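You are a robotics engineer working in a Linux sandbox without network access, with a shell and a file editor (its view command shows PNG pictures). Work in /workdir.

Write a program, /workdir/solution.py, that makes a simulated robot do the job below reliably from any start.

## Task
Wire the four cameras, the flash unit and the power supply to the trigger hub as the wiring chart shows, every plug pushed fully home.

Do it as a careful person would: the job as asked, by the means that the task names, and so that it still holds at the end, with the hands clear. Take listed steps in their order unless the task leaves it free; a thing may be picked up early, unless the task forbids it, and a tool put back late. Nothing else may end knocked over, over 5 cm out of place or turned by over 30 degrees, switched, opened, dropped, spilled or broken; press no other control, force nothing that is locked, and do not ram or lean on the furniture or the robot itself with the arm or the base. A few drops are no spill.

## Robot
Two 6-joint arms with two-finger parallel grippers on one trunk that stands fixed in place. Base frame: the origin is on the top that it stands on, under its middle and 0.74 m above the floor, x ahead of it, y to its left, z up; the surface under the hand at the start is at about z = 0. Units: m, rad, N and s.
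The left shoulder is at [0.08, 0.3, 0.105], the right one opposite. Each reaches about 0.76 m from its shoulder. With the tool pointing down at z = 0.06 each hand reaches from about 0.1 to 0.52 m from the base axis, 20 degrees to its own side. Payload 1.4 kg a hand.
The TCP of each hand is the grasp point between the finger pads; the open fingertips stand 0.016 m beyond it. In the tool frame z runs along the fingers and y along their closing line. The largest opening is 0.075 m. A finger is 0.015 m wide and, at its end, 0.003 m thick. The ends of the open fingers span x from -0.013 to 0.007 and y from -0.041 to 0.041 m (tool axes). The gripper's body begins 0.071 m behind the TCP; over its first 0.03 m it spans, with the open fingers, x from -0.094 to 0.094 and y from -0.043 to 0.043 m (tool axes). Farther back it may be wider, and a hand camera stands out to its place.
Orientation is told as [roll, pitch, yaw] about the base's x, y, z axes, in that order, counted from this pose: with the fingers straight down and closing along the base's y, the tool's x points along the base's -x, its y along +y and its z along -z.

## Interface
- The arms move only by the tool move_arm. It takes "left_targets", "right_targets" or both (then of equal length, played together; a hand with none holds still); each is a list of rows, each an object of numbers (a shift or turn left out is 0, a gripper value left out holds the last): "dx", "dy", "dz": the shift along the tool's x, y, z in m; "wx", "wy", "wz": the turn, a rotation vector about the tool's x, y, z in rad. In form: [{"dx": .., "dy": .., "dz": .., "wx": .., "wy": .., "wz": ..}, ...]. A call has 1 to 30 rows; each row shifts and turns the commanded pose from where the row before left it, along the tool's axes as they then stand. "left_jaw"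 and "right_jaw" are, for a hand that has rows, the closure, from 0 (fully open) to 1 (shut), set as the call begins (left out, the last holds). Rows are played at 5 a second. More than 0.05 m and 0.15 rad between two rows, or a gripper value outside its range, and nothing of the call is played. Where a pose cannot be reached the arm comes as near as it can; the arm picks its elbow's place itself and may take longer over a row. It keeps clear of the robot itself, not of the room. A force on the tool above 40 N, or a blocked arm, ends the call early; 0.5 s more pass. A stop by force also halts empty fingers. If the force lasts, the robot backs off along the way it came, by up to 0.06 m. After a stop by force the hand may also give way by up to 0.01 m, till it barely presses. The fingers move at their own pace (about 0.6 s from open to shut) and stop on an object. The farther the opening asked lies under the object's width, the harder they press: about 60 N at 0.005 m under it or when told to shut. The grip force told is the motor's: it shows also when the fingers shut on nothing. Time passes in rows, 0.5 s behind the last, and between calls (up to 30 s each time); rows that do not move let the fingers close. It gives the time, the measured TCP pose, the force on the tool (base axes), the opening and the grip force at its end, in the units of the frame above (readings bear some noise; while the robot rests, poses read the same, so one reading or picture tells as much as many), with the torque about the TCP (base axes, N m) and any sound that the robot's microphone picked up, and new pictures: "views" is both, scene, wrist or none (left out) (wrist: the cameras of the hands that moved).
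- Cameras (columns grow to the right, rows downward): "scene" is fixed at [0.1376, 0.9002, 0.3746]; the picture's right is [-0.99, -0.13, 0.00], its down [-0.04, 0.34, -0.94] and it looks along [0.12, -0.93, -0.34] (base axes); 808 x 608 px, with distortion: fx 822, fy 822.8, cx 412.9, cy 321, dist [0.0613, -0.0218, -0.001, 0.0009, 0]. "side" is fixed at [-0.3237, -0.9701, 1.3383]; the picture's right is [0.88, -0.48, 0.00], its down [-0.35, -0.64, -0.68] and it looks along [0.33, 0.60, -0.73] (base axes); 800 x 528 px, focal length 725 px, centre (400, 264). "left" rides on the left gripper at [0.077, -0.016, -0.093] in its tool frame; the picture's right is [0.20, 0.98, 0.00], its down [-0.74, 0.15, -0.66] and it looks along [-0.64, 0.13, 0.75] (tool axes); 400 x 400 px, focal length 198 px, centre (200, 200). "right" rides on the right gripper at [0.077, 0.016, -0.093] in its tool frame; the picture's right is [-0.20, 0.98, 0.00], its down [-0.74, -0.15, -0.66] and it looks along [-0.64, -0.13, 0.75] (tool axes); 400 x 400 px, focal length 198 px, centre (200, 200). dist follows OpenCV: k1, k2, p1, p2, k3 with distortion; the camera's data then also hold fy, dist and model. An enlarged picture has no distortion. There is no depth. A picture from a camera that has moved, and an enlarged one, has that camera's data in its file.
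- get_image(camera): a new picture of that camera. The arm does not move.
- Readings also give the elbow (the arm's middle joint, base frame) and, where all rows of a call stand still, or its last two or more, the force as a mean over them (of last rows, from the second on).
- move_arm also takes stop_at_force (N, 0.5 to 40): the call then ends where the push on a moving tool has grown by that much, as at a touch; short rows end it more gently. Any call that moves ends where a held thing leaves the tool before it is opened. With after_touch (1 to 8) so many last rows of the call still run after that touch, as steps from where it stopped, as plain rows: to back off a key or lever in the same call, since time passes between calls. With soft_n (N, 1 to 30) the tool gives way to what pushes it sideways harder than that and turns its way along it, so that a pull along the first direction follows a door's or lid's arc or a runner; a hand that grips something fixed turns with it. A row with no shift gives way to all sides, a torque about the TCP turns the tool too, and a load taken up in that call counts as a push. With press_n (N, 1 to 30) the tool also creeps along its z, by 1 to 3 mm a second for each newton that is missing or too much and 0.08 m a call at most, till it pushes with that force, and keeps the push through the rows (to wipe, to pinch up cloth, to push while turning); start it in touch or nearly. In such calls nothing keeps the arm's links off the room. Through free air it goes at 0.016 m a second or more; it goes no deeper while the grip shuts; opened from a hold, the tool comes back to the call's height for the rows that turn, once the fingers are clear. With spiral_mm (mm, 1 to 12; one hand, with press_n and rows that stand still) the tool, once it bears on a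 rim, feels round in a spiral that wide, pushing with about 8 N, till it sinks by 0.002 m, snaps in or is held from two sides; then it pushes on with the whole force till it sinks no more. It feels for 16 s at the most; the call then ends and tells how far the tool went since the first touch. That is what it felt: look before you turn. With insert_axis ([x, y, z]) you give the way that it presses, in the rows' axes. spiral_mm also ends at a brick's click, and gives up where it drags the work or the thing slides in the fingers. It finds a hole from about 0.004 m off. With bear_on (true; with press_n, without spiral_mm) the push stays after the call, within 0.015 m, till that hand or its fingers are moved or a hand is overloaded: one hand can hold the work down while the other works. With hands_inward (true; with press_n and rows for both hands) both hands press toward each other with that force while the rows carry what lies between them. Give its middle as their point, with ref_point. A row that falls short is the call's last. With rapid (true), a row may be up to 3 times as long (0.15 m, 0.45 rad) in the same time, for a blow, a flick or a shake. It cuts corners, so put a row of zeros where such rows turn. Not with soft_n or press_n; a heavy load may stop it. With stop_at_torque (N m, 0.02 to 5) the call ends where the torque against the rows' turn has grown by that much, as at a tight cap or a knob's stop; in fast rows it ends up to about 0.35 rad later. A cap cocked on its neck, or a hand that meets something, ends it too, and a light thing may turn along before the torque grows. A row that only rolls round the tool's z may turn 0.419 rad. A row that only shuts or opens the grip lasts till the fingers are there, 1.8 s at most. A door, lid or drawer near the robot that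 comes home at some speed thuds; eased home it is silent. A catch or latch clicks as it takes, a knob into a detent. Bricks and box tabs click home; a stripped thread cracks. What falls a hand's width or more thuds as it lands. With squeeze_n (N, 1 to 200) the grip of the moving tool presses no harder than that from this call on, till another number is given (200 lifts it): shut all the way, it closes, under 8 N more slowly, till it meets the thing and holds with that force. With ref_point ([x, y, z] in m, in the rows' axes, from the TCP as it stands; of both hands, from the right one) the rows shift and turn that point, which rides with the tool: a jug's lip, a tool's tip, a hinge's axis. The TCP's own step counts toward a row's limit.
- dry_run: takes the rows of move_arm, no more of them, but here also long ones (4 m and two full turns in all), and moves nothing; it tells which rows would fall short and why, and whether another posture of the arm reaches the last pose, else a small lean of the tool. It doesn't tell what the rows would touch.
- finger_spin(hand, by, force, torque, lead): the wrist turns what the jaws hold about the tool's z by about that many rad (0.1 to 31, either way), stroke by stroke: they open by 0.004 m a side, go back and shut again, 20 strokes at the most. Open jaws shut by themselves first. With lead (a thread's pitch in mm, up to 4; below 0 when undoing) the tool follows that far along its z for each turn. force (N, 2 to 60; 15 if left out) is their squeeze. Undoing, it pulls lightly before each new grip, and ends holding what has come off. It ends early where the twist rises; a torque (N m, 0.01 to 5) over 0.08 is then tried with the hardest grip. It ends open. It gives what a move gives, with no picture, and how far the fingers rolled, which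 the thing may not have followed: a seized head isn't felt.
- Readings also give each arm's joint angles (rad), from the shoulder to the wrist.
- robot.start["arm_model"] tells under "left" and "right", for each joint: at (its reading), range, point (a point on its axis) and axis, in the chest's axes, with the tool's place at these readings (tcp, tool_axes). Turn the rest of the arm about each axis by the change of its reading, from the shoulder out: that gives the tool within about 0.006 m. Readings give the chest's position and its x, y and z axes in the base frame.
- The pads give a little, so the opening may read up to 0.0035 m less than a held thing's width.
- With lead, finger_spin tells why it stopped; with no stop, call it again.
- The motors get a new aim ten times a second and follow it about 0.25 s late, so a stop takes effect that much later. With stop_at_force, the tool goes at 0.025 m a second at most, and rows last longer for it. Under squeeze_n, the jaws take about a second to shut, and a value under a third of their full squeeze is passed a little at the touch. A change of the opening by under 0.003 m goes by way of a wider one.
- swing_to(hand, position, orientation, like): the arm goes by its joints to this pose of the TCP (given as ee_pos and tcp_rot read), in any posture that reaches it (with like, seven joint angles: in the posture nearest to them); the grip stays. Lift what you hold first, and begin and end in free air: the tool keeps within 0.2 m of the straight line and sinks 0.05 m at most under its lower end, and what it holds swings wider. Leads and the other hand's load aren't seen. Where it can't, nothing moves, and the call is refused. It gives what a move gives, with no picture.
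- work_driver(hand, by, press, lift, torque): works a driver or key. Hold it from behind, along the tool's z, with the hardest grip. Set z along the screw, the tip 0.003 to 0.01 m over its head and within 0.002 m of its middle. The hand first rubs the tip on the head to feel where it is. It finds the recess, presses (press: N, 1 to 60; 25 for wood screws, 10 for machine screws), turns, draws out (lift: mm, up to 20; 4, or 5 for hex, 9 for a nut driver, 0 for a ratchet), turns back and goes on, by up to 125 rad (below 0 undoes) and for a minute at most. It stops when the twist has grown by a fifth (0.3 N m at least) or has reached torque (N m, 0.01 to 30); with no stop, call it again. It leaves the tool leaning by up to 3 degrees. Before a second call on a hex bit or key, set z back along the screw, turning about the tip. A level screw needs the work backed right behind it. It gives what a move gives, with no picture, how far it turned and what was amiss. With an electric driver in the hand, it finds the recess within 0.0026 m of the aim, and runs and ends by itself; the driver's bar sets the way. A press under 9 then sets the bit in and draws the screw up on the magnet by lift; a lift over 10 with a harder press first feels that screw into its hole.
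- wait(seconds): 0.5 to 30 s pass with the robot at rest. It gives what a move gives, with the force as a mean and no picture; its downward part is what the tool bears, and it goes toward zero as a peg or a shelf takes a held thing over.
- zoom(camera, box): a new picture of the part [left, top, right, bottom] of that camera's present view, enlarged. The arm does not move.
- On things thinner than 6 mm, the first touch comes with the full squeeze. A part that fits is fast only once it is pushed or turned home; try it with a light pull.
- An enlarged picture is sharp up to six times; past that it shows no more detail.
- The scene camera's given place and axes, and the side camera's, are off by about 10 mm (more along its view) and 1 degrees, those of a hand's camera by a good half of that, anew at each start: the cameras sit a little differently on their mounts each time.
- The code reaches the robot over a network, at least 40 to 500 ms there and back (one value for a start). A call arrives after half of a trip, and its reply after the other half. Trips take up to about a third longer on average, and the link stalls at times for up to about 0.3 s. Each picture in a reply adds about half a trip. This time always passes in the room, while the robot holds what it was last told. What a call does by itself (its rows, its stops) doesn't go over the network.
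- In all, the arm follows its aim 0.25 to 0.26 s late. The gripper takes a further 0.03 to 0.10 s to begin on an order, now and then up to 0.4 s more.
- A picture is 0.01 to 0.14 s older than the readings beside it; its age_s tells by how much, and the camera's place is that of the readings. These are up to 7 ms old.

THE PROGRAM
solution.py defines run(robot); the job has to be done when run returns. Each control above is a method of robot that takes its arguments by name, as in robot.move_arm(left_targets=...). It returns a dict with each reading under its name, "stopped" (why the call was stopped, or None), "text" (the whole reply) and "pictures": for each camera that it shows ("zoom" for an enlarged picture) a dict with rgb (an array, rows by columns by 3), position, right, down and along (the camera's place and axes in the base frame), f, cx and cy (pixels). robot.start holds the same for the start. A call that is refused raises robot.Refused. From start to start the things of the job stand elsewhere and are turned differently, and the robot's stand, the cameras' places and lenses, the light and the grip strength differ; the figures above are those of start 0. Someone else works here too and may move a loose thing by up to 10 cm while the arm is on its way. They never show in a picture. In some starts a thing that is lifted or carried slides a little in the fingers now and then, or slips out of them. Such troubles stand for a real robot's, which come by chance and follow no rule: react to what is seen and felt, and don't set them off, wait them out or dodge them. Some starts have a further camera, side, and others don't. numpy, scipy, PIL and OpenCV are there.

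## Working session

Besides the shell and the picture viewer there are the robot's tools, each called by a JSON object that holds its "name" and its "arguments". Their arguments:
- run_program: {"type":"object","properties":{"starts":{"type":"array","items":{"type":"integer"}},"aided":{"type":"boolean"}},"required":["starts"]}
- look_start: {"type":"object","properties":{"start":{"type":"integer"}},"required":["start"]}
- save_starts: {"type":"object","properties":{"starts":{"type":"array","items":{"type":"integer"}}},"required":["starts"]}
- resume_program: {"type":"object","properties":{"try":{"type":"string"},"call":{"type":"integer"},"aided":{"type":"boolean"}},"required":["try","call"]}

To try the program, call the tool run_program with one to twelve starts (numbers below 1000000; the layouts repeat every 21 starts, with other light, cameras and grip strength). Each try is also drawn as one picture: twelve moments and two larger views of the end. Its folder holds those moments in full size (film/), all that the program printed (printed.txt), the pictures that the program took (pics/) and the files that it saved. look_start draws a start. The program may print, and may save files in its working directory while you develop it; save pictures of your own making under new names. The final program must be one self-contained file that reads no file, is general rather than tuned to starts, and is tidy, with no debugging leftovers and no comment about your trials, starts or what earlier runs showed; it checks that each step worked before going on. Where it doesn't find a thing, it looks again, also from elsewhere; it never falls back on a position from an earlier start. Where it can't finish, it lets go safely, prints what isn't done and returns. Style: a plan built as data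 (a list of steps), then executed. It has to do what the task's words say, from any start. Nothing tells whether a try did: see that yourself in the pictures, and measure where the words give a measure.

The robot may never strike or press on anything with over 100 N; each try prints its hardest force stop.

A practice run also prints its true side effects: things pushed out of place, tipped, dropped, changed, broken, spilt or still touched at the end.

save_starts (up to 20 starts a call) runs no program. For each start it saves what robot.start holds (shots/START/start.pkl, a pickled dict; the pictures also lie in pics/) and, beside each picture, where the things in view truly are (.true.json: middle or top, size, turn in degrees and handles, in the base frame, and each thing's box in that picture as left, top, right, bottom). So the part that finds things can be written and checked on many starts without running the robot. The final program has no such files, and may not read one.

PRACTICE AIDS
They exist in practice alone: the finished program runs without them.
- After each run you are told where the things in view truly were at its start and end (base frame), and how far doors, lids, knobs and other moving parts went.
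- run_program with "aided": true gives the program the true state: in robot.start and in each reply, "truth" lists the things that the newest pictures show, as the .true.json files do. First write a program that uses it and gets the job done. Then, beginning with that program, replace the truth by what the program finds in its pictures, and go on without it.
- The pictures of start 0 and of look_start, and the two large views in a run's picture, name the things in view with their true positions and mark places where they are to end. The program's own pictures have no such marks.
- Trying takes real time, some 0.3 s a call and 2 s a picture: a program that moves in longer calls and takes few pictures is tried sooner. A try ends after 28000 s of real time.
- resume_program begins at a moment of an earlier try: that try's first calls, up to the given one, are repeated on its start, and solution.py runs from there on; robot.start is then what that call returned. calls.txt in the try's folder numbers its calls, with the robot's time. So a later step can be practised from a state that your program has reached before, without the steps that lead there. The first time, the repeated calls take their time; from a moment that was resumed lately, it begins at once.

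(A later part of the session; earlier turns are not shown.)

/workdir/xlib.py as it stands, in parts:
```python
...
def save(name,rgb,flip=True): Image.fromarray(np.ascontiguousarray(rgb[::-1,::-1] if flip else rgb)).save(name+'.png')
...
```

View /workdir/v/a.png

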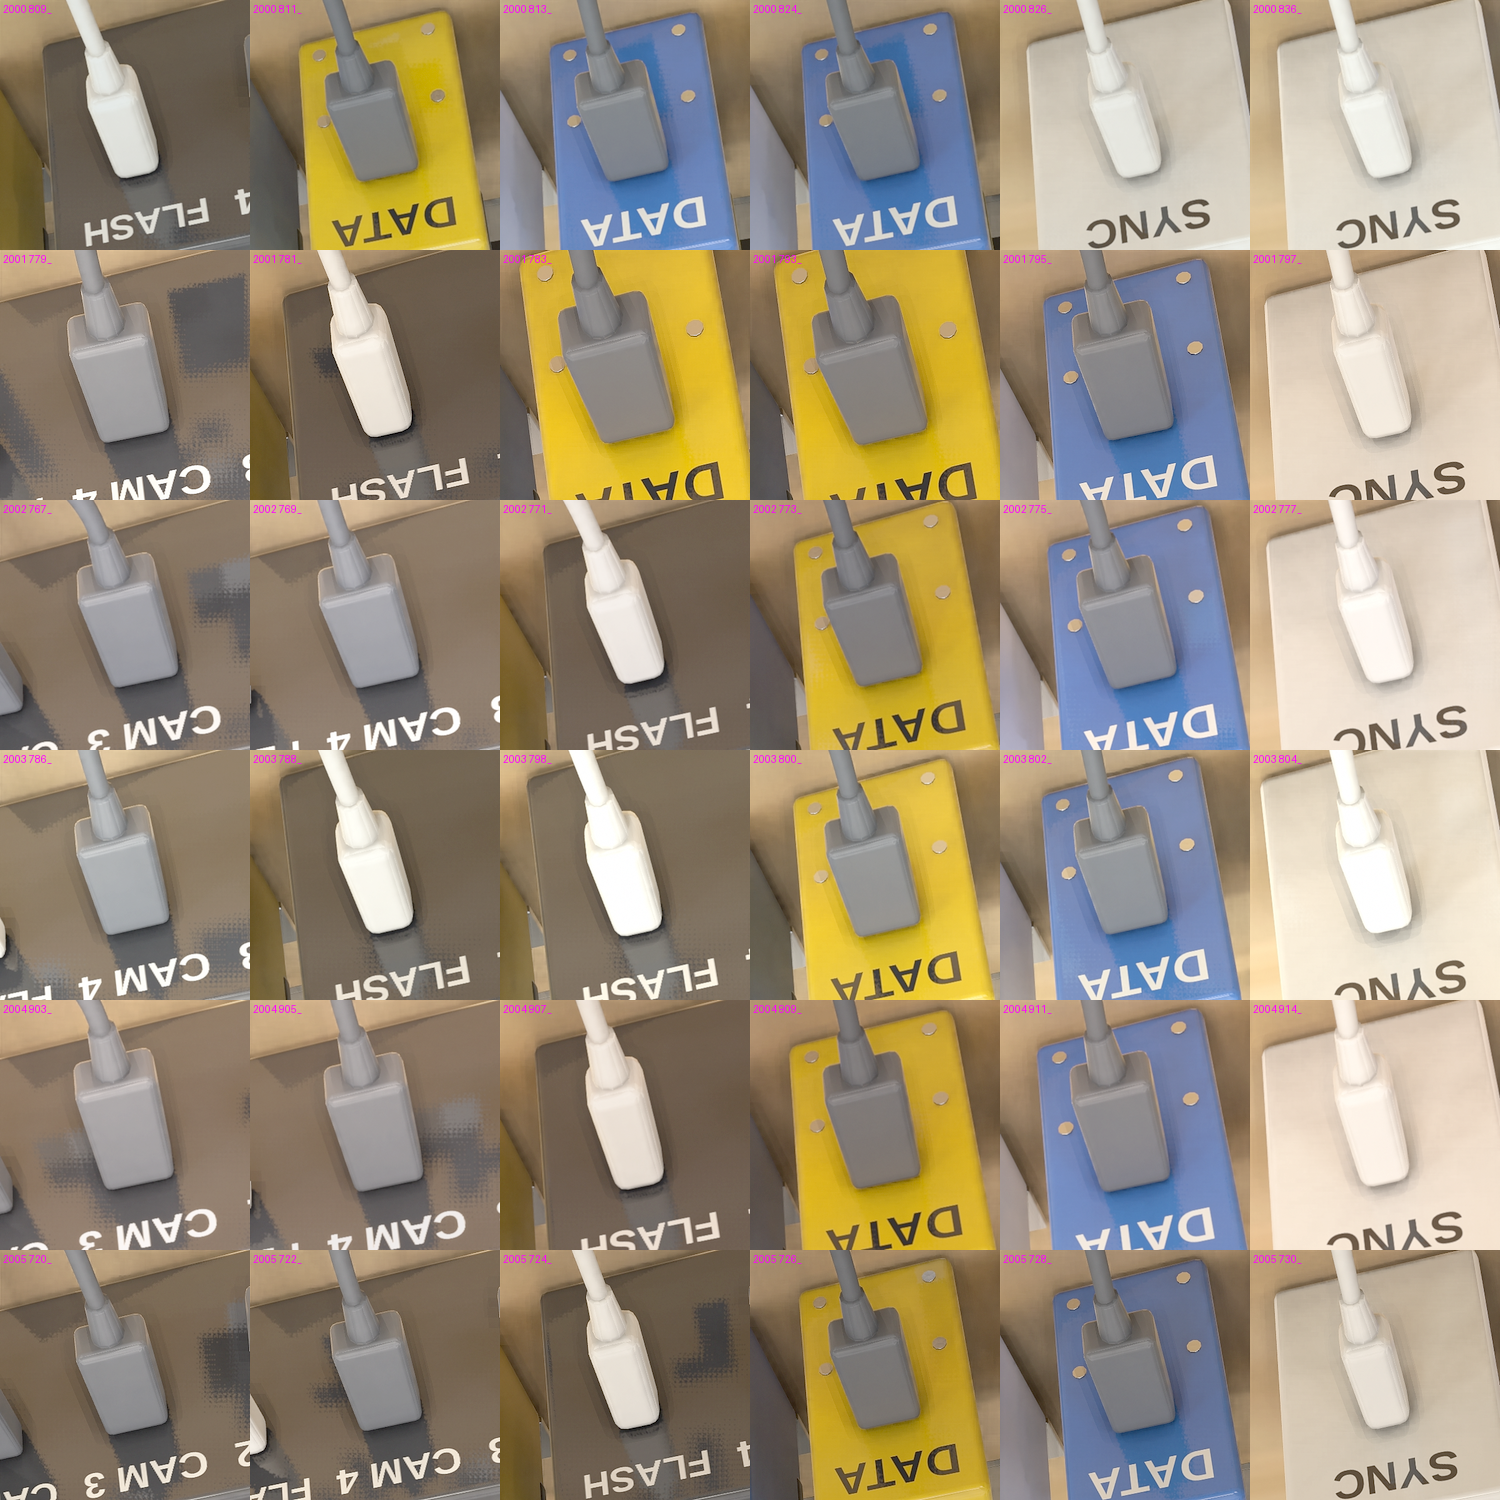

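View /workdir/v/b.png

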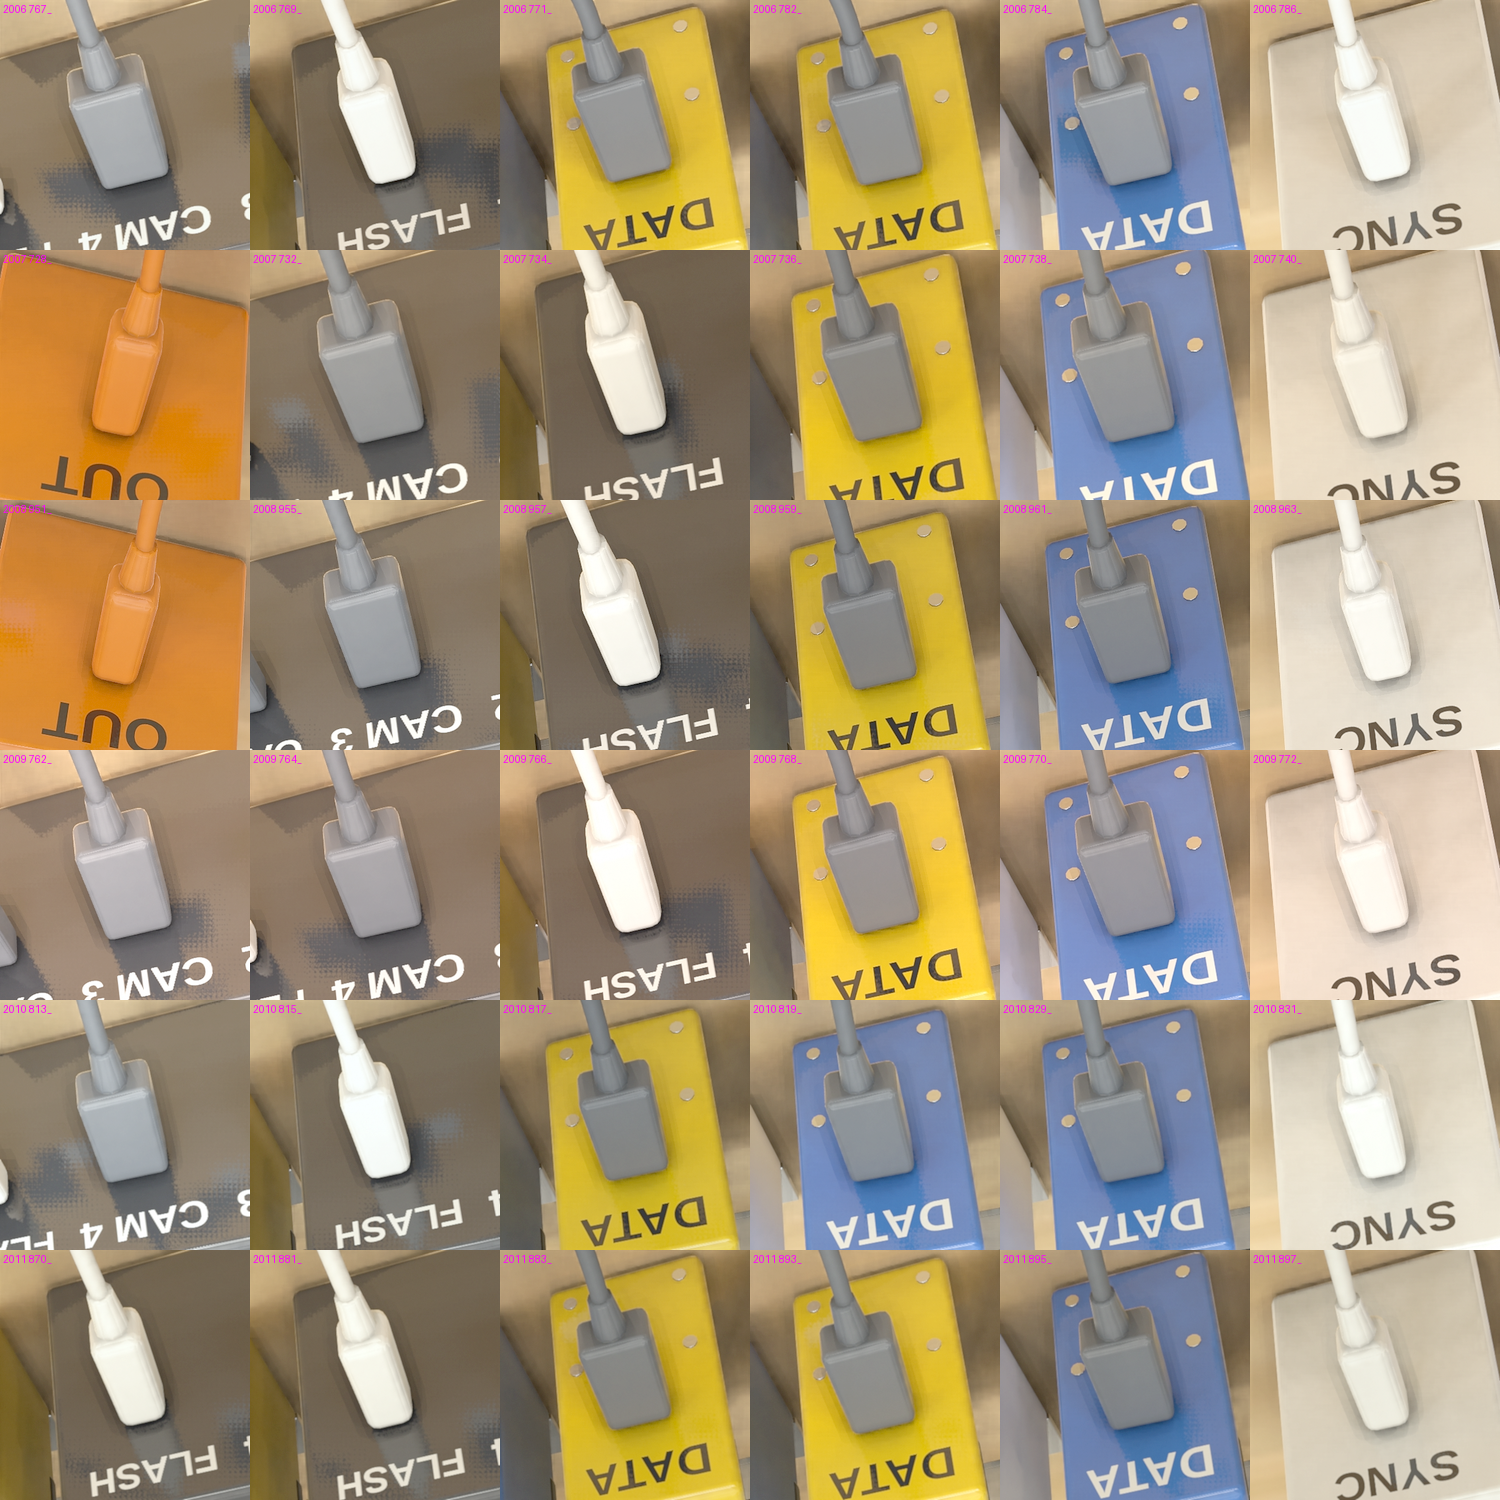

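View /workdir/v/c.png

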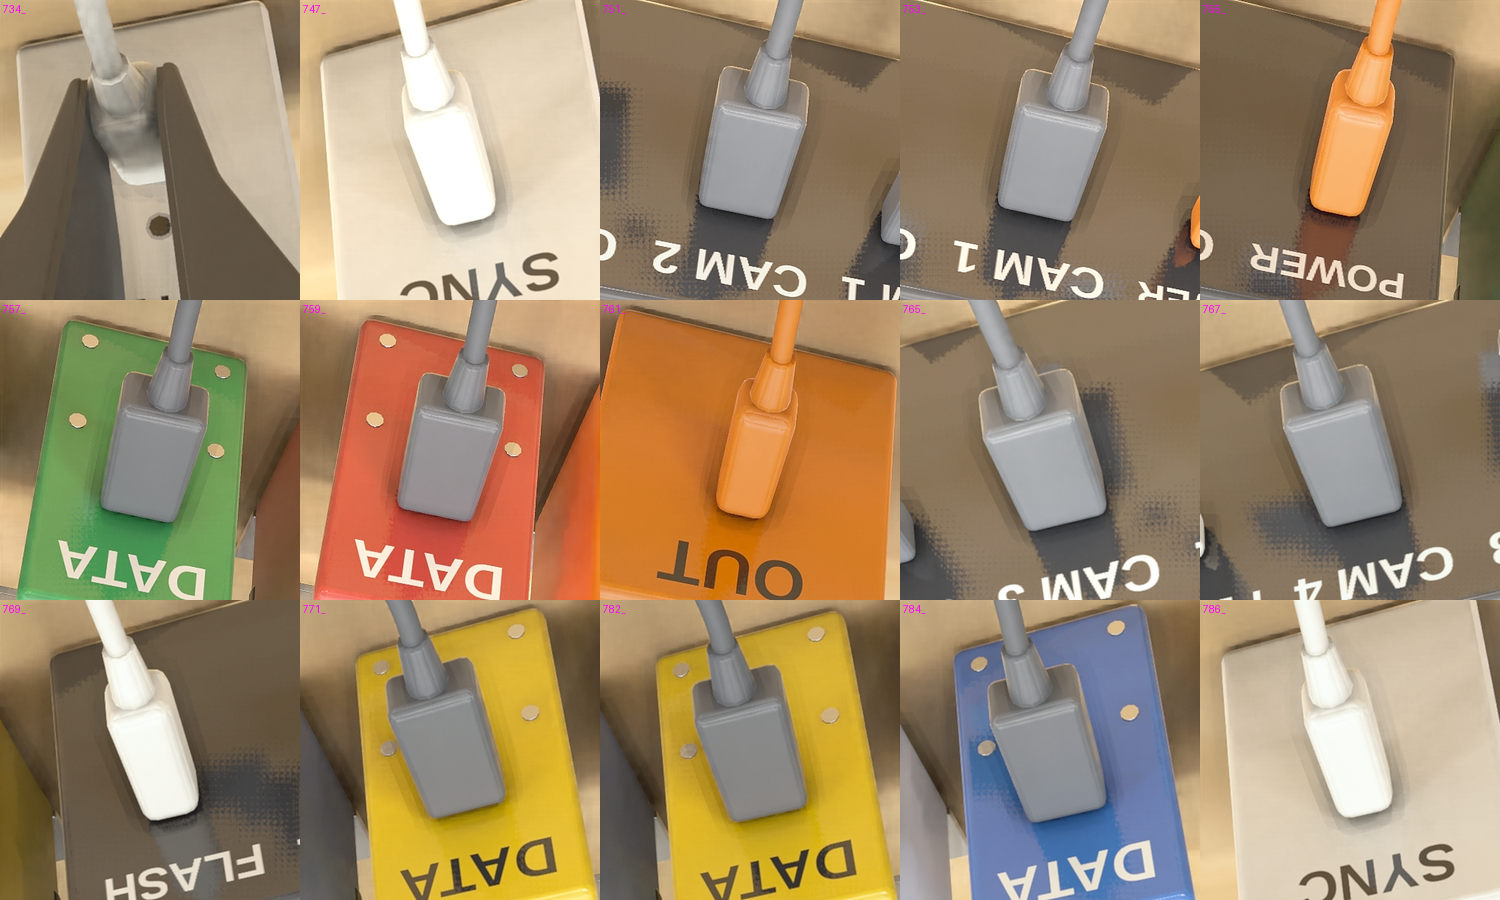

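{"name": "run_program", "arguments": {"starts": [2012,2013,2014,2015,2016,2017,2018,2019,2020], "aided": false}}

```text
start 2012: the program ran to its end; ended at 1308 s after 675 calls; force stops 0; side effects: none; picture: runs/043_start2012/film.png
truly, at the start (base frame, m): power lead middle [0.224, 0.394, 0.003]; power plug middle [0.333, 0.39, 0.006], turned -110.0 degrees; power plug middle [0.31, 0.326, 0.006], turned -110.0 degrees; sync lead middle [0.227, -0.32, 0.003]; sync plug middle [0.317, -0.254, 0.006], turned -71.0 degrees; sync plug middle [0.339, -0.318, 0.006], turned -71.0 degrees; data lead middle [0.249, 0.259, 0.003]; data plug middle [0.359, 0.256, 0.006], turned -110.0 degrees; data plug middle [0.336, 0.192, 0.006], turned -110.0 degrees; data lead middle [0.275, 0.094, 0.003]; data plug middle [0.379, 0.13, 0.006], turned -89.0 degrees; data plug middle [0.38, 0.062, 0.006], turned -89.0 degrees; data lead middle [0.22, 0.019, 0.004]; data plug middle [0.331, 0.021, 0.006], turned -104.0 degrees; data plug middle [0.31, -0.042, 0.006], turned -109.0 degrees; data lead middle [0.23, -0.099, 0.003]
truly, at the end (base frame, m): power lead middle [0.329, 0.24, 0.03]; power plug middle [0.421, 0.34, 0.05], turned -90.0 degrees; power plug middle [0.421, 0.14, 0.05], turned -90.0 degrees; sync lead middle [0.328, -0.159, 0.031]; sync plug middle [0.423, -0.06, 0.05], turned -90.0 degrees; sync plug middle [0.423, -0.26, 0.049], turned -90.0 degrees; data lead middle [0.326, 0.184, 0.025]; data plug middle [0.421, 0.268, 0.05], turned -90.0 degrees; data plug middle [0.421, 0.1, 0.05], turned -90.0 degrees; data lead middle [0.324, 0.133, 0.026]; data plug middle [0.421, 0.205, 0.05], turned -90.0 degrees; data plug middle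 [0.421, 0.06, 0.05], turned -90.0 degrees; data lead middle [0.33, -0.084, 0.029]; data plug middle [0.421, 0.02, 0.05], turned -90.0 degrees; data plug middle [0.421, -0.188, 0.05], turned -90.0 degrees; data lead middle [0.321, -0.071, 0.025]
All six leads are plugged in.

start 2013: the program ran to its end; ended at 1347 s after 726 calls; force stops 0; side effects: none; picture: runs/043_start2013/film.png
truly, at the start (base frame, m): power lead middle [0.208, 0.405, 0.003]; power plug middle [0.316, 0.384, 0.006], turned -119.0 degrees; power plug middle [0.283, 0.325, 0.006], turned -119.0 degrees; sync lead middle [0.327, -0.35, 0.003]; sync plug middle [0.403, -0.268, 0.006], turned -61.0 degrees; sync plug middle [0.437, -0.327, 0.006], turned -61.0 degrees; data lead middle [0.199, 0.272, 0.003]; data plug middle [0.305, 0.244, 0.006], turned -123.0 degrees; data plug middle [0.268, 0.187, 0.006], turned -123.0 degrees; data lead middle [0.289, 0.157, 0.003]; data plug middle [0.396, 0.196, 0.006], turned -125.0 degrees; data plug middle [0.357, 0.14, 0.006], turned -125.0 degrees; data lead middle [0.265, -0.076, 0.004]; data plug middle [0.332, 0.011, 0.006], turned -54.0 degrees; data plug middle [0.37, -0.045, 0.006], turned -55.0 degrees; data lead middle [0.273, -0.155, 0.004]
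truly, at the end (base frame, m): power lead middle [0.328, 0.239, 0.03]; power plug middle [0.421, 0.34, 0.049], turned -90.0 degrees; power plug middle [0.421, 0.14, 0.05], turned -90.0 degrees; sync lead middle [0.328, -0.159, 0.031]; sync plug middle [0.423, -0.06, 0.05], turned -90.0 degrees; sync plug middle [0.423, -0.26, 0.05], turned -90.0 degrees; data lead middle [0.339, 0.153, 0.033]; data plug middle [0.421, 0.268, 0.05], turned -89.0 degrees; data plug middle [0.421, 0.1, 0.05], turned -90.0 degrees; data lead middle [0.333, 0.109, 0.027]; data plug middle [0.421, 0.205, 0.05], turned -90.0 degrees; data plug middle [0.421, 0.06, 0.05], turned -90.0 degrees; data lead middle [0.33, -0.083, 0.031]; data plug middle [0.421, 0.02, 0.05], turned -90.0 degrees; data plug middle [0.421, -0.188, 0.05], turned -90.0 degrees; data lead middle [0.321, -0.072, 0.025]
plug in the other end of the lead of the blue camera: the plug cannot be reached in this way
All six leads are plugged in.

start 2014: the program ran to its end; ended at 1251 s after 685 calls; force stops 0; side effects: none; picture: runs/043_start2014/film.png
truly, at the start (base frame, m): power lead middle [0.273, 0.349, 0.003]; power plug middle [0.38, 0.376, 0.006], turned -94.0 degrees; power plug middle [0.375, 0.308, 0.006], turned -94.0 degrees; sync lead middle [0.183, -0.255, 0.003]; sync plug middle [0.295, -0.244, 0.006], turned -102.0 degrees; sync plug middle [0.28, -0.311, 0.006], turned -102.0 degrees; data lead middle [0.194, 0.249, 0.004]; data plug middle [0.303, 0.253, 0.006], turned -106.0 degrees; data plug middle [0.286, 0.188, 0.006], turned -107.0 degrees; data lead middle [0.267, 0.179, 0.003]; data plug middle [0.376, 0.191, 0.006], turned -102.0 degrees; data plug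 middle [0.361, 0.124, 0.006], turned -102.0 degrees; data lead middle [0.283, 0.02, 0.003]; data plug middle [0.386, 0.057, 0.006], turned -89.0 degrees; data plug middle [0.388, -0.011, 0.006], turned -89.0 degrees; data lead middle [0.179, -0.119, 0.003]
truly, at the end (base frame, m): power lead middle [0.328, 0.24, 0.03]; power plug middle [0.421, 0.34, 0.049], turned -90.0 degrees; power plug middle [0.421, 0.14, 0.05], turned -90.0 degrees; sync lead middle [0.328, -0.159, 0.031]; sync plug middle [0.423, -0.06, 0.05], turned -90.0 degrees; sync plug middle [0.423, -0.26, 0.049], turned -91.0 degrees; data lead middle [0.327, 0.173, 0.028]; data plug middle [0.421, 0.268, 0.05], turned -90.0 degrees; data plug middle [0.421, 0.1, 0.05], turned -90.0 degrees; data lead middle [0.326, 0.149, 0.027]; data plug middle [0.421, 0.205, 0.05], turned -90.0 degrees; data plug middle [0.421, 0.06, 0.05], turned -90.0 degrees; data lead middle [0.321, -0.072, 0.025]; data plug middle [0.421, -0.02, 0.05], turned -90.0 degrees; data plug middle [0.421, -0.125, 0.05], turned -91.0 degrees; data lead middle [0.33, -0.083, 0.029]
All six leads are plugged in.

start 2015: the program ran to its end; ended at 1147 s after 637 calls; force stops 0; side effects: none; picture: runs/043_start2015/film.png
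truly, at the start (base frame, m): power lead middle [0.229, 0.239, 0.003]; power plug middle [0.338, 0.258, 0.006], turned -98.0 degrees; power plug middle [0.328, 0.191, 0.006], turned -98.0 degrees; sync lead middle [0.291, -0.424, 0.003]; sync plug middle [0.39, -0.372, 0.006], turned -80.0 degrees; sync plug middle [0.402, -0.439, 0.006], turned -80.0 degrees; data lead middle [0.17, 0.096, 0.003]; data plug middle [0.277, 0.074, 0.006], turned -120.0 degrees; data plug middle [0.243, 0.015, 0.006], turned -120.0 degrees; data lead middle [0.278, 0.042, 0.003]; data plug middle [0.38, 0.097, 0.006], turned -118.0 degrees; data plug middle [0.348, 0.037, 0.006], turned -119.0 degrees; data lead middle [0.28, -0.068, 0.003]; data plug middle [0.385, -0.034, 0.006], turned -90.0 degrees; data plug middle [0.384, -0.102, 0.006], turned -90.0 degrees; data lead middle [0.239, -0.205, 0.003]
truly, at the end (base frame, m): power lead middle [0.329, 0.139, 0.029]; power plug middle [0.421, 0.24, 0.05], turned -90.0 degrees; power plug middle [0.421, 0.04, 0.05], turned -90.0 degrees; sync lead middle [0.328, -0.259, 0.03]; sync plug middle [0.423, -0.16, 0.05], turned -90.0 degrees; sync plug middle [0.423, -0.36, 0.049], turned -90.0 degrees; data lead middle [0.345, 0.048, 0.034]; data plug middle [0.421, 0.168, 0.05], turned -89.0 degrees; data plug middle [0.421, 0.0, 0.05], turned -90.0 degrees; data lead middle [0.336, 0.003, 0.027]; data plug middle [0.421, 0.105, 0.05], turned -90.0 degrees; data plug middle [0.421, -0.04, 0.05], turned -90.0 degrees; data lead middle [0.321, -0.172, 0.025]; data plug middle [0.421, -0.12, 0.05], turned -90.0 degrees; data plug middle [0.421, -0.225, 0.05], turned -90.0 degrees; data lead middle [0.33, -0.183, 0.028]
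All six leads are plugged in.

start 2016: the program ran to its end; ended at 1495 s after 798 calls; force stops 0; side effects: none; picture: runs/043_start2016/film.png
truly, at the start (base frame, m): power lead middle [0.245, 0.35, 0.003]; power plug middle [0.329, 0.421, 0.006], turned -68.0 degrees; power plug middle [0.355, 0.358, 0.006], turned -68.0 degrees; sync lead middle [0.253, -0.32, 0.003]; sync plug middle [0.356, -0.275, 0.006], turned -84.0 degrees; sync plug middle [0.362, -0.343, 0.006], turned -84.0 degrees; data lead middle [0.176, 0.259, 0.003]; data plug middle [0.284, 0.237, 0.006], turned -120.0 degrees; data plug middle [0.25, 0.178, 0.006], turned -120.0 degrees; data lead middle [0.216, 0.138, 0.003]; data plug middle [0.327, 0.121, 0.006], turned -122.0 degrees; data plug middle [0.291, 0.063, 0.006], turned -122.0 degrees; data lead middle [0.279, 0.052, 0.003]; data plug middle [0.387, 0.037, 0.006], turned -116.0 degrees; data plug middle [0.358, -0.024, 0.006], turned -116.0 degrees; data lead middle [0.256, -0.184, 0.003]
truly, at the end (base frame, m): power lead middle [0.328, 0.24, 0.029]; power plug middle [0.421, 0.34, 0.049], turned -90.0 degrees; power plug middle [0.421, 0.14, 0.049], turned -90.0 degrees; sync lead middle [0.328, -0.159, 0.029]; sync plug middle [0.423, -0.06, 0.05], turned -90.0 degrees; sync plug middle [0.423, -0.26, 0.049], turned -91.0 degrees; data lead middle [0.325, 0.184, 0.027]; data plug middle [0.421, 0.268, 0.05], turned -90.0 degrees; data plug middle [0.421, 0.1, 0.05], turned -90.0 degrees; data lead middle [0.324, 0.13, 0.026]; data plug middle [0.421, 0.205, 0.05], turned -90.0 degrees; data plug middle [0.421, 0.06, 0.05], turned -90.0 degrees; data lead middle [0.322, -0.075, 0.024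]; data plug middle [0.421, -0.02, 0.049], turned -90.0 degrees; data plug middle [0.421, -0.125, 0.049], turned -90.0 degrees; data lead middle [0.33, -0.083, 0.028]
plug in the other end of the lead of the green camera: something is in the fingers' way
plug in the other end of the lead of the green camera: the fingers did not get hold of the plug alone
plug in the other end of the lead of the green camera: the fingers do not hold the plug by its sides
All six leads are plugged in.

start 2017: the program ran to its end; ended at 1579 s after 865 calls; force stops 0; side effects: none; picture: runs/043_start2017/film.png
truly, at the start (base frame, m): power lead middle [0.277, 0.259, 0.004]; power plug middle [0.384, 0.283, 0.006], turned -95.0 degrees; power plug middle [0.377, 0.216, 0.006], turned -95.0 degrees; sync lead middle [0.196, -0.233, 0.003]; sync plug middle [0.307, -0.251, 0.006], turned -117.0 degrees; sync plug middle [0.276, -0.312, 0.006], turned -117.0 degrees; data lead middle [0.211, 0.23, 0.003]; data plug middle [0.319, 0.252, 0.006], turned -97.0 degrees; data plug middle [0.311, 0.185, 0.006], turned -97.0 degrees; data lead middle [0.285, 0.14, 0.003]; data plug middle [0.399, 0.138, 0.006], turned -116.0 degrees; data plug middle [0.369, 0.077, 0.006], turned -116.0 degrees; data lead middle [0.224, -0.013, 0.005]; data plug middle [0.334, 0.017, 0.006], turned -94.0 degrees; data plug middle [0.322, -0.049, 0.006], turned -91.0 degrees; data lead middle [0.198, -0.104, 0.004]
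truly, at the end (base frame, m): power lead middle [0.329, 0.24, 0.028]; power plug middle [0.421, 0.34, 0.049], turned -90.0 degrees; power plug middle [0.421, 0.14, 0.05], turned -91.0 degrees; sync lead middle [0.328, -0.159, 0.03]; sync plug middle [0.423, -0.06, 0.05], turned -91.0 degrees; sync plug middle [0.422, -0.26, 0.049], turned -91.0 degrees; data lead middle [0.326, 0.185, 0.025]; data plug middle [0.421, 0.268, 0.05], turned -90.0 degrees; data plug middle [0.421, 0.1, 0.05], turned -90.0 degrees; data lead middle [0.324, 0.123, 0.025]; data plug middle [0.421, 0.205, 0.05], turned -90.0 degrees; data plug middle [0.421, 0.06, 0.05], turned -90.0 degrees; data lead middle [0.321, -0.074, 0.025]; data plug middle [0.421, -0.02, 0.05], turned -90.0 degrees; data plug middle [0.421, -0.125, 0.05], turned -90.0 degrees; data lead middle [0.331, -0.083, 0.029]
plug in the other end of the lead of the blue camera: the plug lies otherwise than it seemed
All six leads are plugged in.

start 2018: the program ran to its end; ended at 1245 s after 647 calls; force stops 0; side effects: none; picture: runs/043_start2018/film.png
truly, at the start (base frame, m): power lead middle [0.273, 0.405, 0.003]; power plug middle [0.382, 0.396, 0.006], turned -113.0 degrees; power plug middle [0.355, 0.334, 0.006], turned -113.0 degrees; sync lead middle [0.305, -0.397, 0.003]; sync plug middle [0.366, -0.304, 0.006], turned -51.0 degrees; sync plug middle [0.409, -0.357, 0.006], turned -51.0 degrees; data lead middle [0.231, 0.227, 0.003]; data plug middle [0.328, 0.278, 0.006], turned -80.0 degrees; data plug middle [0.34, 0.211, 0.006], turned -80.0 degrees; data lead middle [0.266, 0.056, 0.003]; data plug middle [0.347, 0.131, 0.006], turned -65.0 degrees; data plug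 middle [0.375, 0.069, 0.006], turned -65.0 degrees; data lead middle [0.241, -0.06, 0.003]; data plug middle [0.331, 0.001, 0.006], turned -74.0 degrees; data plug middle [0.35, -0.064, 0.006], turned -74.0 degrees; data lead middle [0.213, -0.195, 0.003]
truly, at the end (base frame, m): power lead middle [0.329, 0.24, 0.029]; power plug middle [0.421, 0.34, 0.05], turned -90.0 degrees; power plug middle [0.421, 0.14, 0.05], turned -90.0 degrees; sync lead middle [0.328, -0.159, 0.03]; sync plug middle [0.423, -0.06, 0.05], turned -90.0 degrees; sync plug middle [0.423, -0.26, 0.05], turned -90.0 degrees; data lead middle [0.325, 0.184, 0.027]; data plug middle [0.421, 0.268, 0.05], turned -90.0 degrees; data plug middle [0.421, 0.1, 0.05], turned -90.0 degrees; data lead middle [0.324, 0.131, 0.025]; data plug middle [0.421, 0.205, 0.05], turned -90.0 degrees; data plug middle [0.421, 0.06, 0.05], turned -90.0 degrees; data lead middle [0.33, -0.083, 0.03]; data plug middle [0.421, 0.02, 0.05], turned -90.0 degrees; data plug middle [0.421, -0.188, 0.05], turned -90.0 degrees; data lead middle [0.321, -0.073, 0.026]
All six leads are plugged in.

start 2019: the program ran to its end; ended at 1209 s after 681 calls; force stops 0; side effects: none; picture: runs/043_start2019/film.png
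truly, at the start (base frame, m): power lead middle [0.342, 0.419, 0.003]; power plug middle [0.446, 0.455, 0.006], turned -89.0 degrees; power plug middle [0.447, 0.387, 0.006], turned -89.0 degrees; sync lead middle [0.233, -0.321, 0.003]; sync plug middle [0.329, -0.263, 0.006], turned -76.0 degrees; sync plug middle [0.345, -0.329, 0.006], turned -76.0 degrees; data lead middle [0.277, 0.152, 0.004]; data plug middle [0.34, 0.241, 0.006], turned -54.0 degrees; data plug middle [0.38, 0.186, 0.006], turned -53.0 degrees; data lead middle [0.256, 0.117, 0.004]; data plug middle [0.364, 0.115, 0.006], turned -109.0 degrees; data plug middle [0.345, 0.054, 0.006], turned -109.0 degrees; data lead middle [0.307, 0.038, 0.003]; data plug middle [0.411, 0.072, 0.006], turned -90.0 degrees; data plug middle [0.411, 0.004, 0.006], turned -90.0 degrees; data lead middle [0.261, -0.165, 0.003]
truly, at the end (base frame, m): power lead middle [0.329, 0.24, 0.029]; power plug middle [0.421, 0.34, 0.05], turned -90.0 degrees; power plug middle [0.421, 0.14, 0.05], turned -90.0 degrees; sync lead middle [0.328, -0.159, 0.03]; sync plug middle [0.423, -0.06, 0.05], turned -90.0 degrees; sync plug middle [0.423, -0.26, 0.049], turned -91.0 degrees; data lead middle [0.325, 0.184, 0.027]; data plug middle [0.421, 0.268, 0.05], turned -90.0 degrees; data plug middle [0.421, 0.1, 0.05], turned -90.0 degrees; data lead middle [0.324, 0.133, 0.025]; data plug middle [0.421, 0.205, 0.05], turned -90.0 degrees; data plug middle [0.421, 0.06, 0.05], turned -90.0 degrees; data lead middle [0.321, -0.072, 0.025]; data plug middle [0.421, -0.02, 0.05], turned -90.0 degrees; data plug middle [0.421, -0.125, 0.049], turned -90.0 degrees; data lead middle [0.331, -0.084, 0.029]
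All six leads are plugged in.

start 2020: the program ran to its end; ended at 1579 s after 835 calls; force stops 0; side effects: none; picture: runs/043_start2020/film.png
truly, at the start (base frame, m): power lead middle [0.228, 0.423, 0.003]; power plug middle [0.334, 0.394, 0.006], turned -124.0 degrees; power plug middle [0.296, 0.337, 0.006], turned -122.0 degrees; sync lead middle [0.261, -0.239, 0.003]; sync plug middle [0.36, -0.187, 0.006], turned -80.0 degrees; sync plug middle [0.371, -0.254, 0.006], turned -80.0 degrees; data lead middle [0.287, 0.327, 0.003]; data plug middle [0.395, 0.342, 0.006], turned -101.0 degrees; data plug middle [0.383, 0.275, 0.006], turned -100.0 degrees; data lead middle [0.23, 0.153, 0.004]; data plug middle [0.31, 0.23, 0.006], turned -64.0 degrees; data plug middle [0.338, 0.167, 0.006], turned -63.0 degrees; data lead middle [0.266, 0.09, 0.004]; data plug middle [0.373, 0.118, 0.006], turned -94.0 degrees; data plug middle [0.368, 0.051, 0.006], turned -94.0 degrees; data lead middle [0.207, -0.057, 0.003]
truly, at the end (base frame, m): power lead middle [0.327, 0.34, 0.035]; power plug middle [0.421, 0.44, 0.05], turned -90.0 degrees; power plug middle [0.421, 0.24, 0.05], turned -90.0 degrees; sync lead middle [0.328, -0.059, 0.029]; sync plug middle [0.423, 0.04, 0.05], turned -90.0 degrees; sync plug middle [0.423, -0.16, 0.049], turned -91.0 degrees; data lead middle [0.338, 0.303, 0.031]; data plug middle [0.421, 0.368, 0.05], turned -90.0 degrees; data plug middle [0.421, 0.2, 0.05], turned -90.0 degrees; data lead middle [0.336, 0.199, 0.026]; data plug middle [0.421, 0.305, 0.049], turned -89.0 degrees; data plug middle [0.42, 0.159, 0.05], turned -88.0 degrees; data lead middle [0.33, 0.057, 0.027]; data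 plug middle [0.421, 0.08, 0.05], turned -90.0 degrees; data plug middle [0.421, -0.025, 0.05], turned -90.0 degrees; data lead middle [0.33, 0.016, 0.029]
All six leads are plugged in.
```

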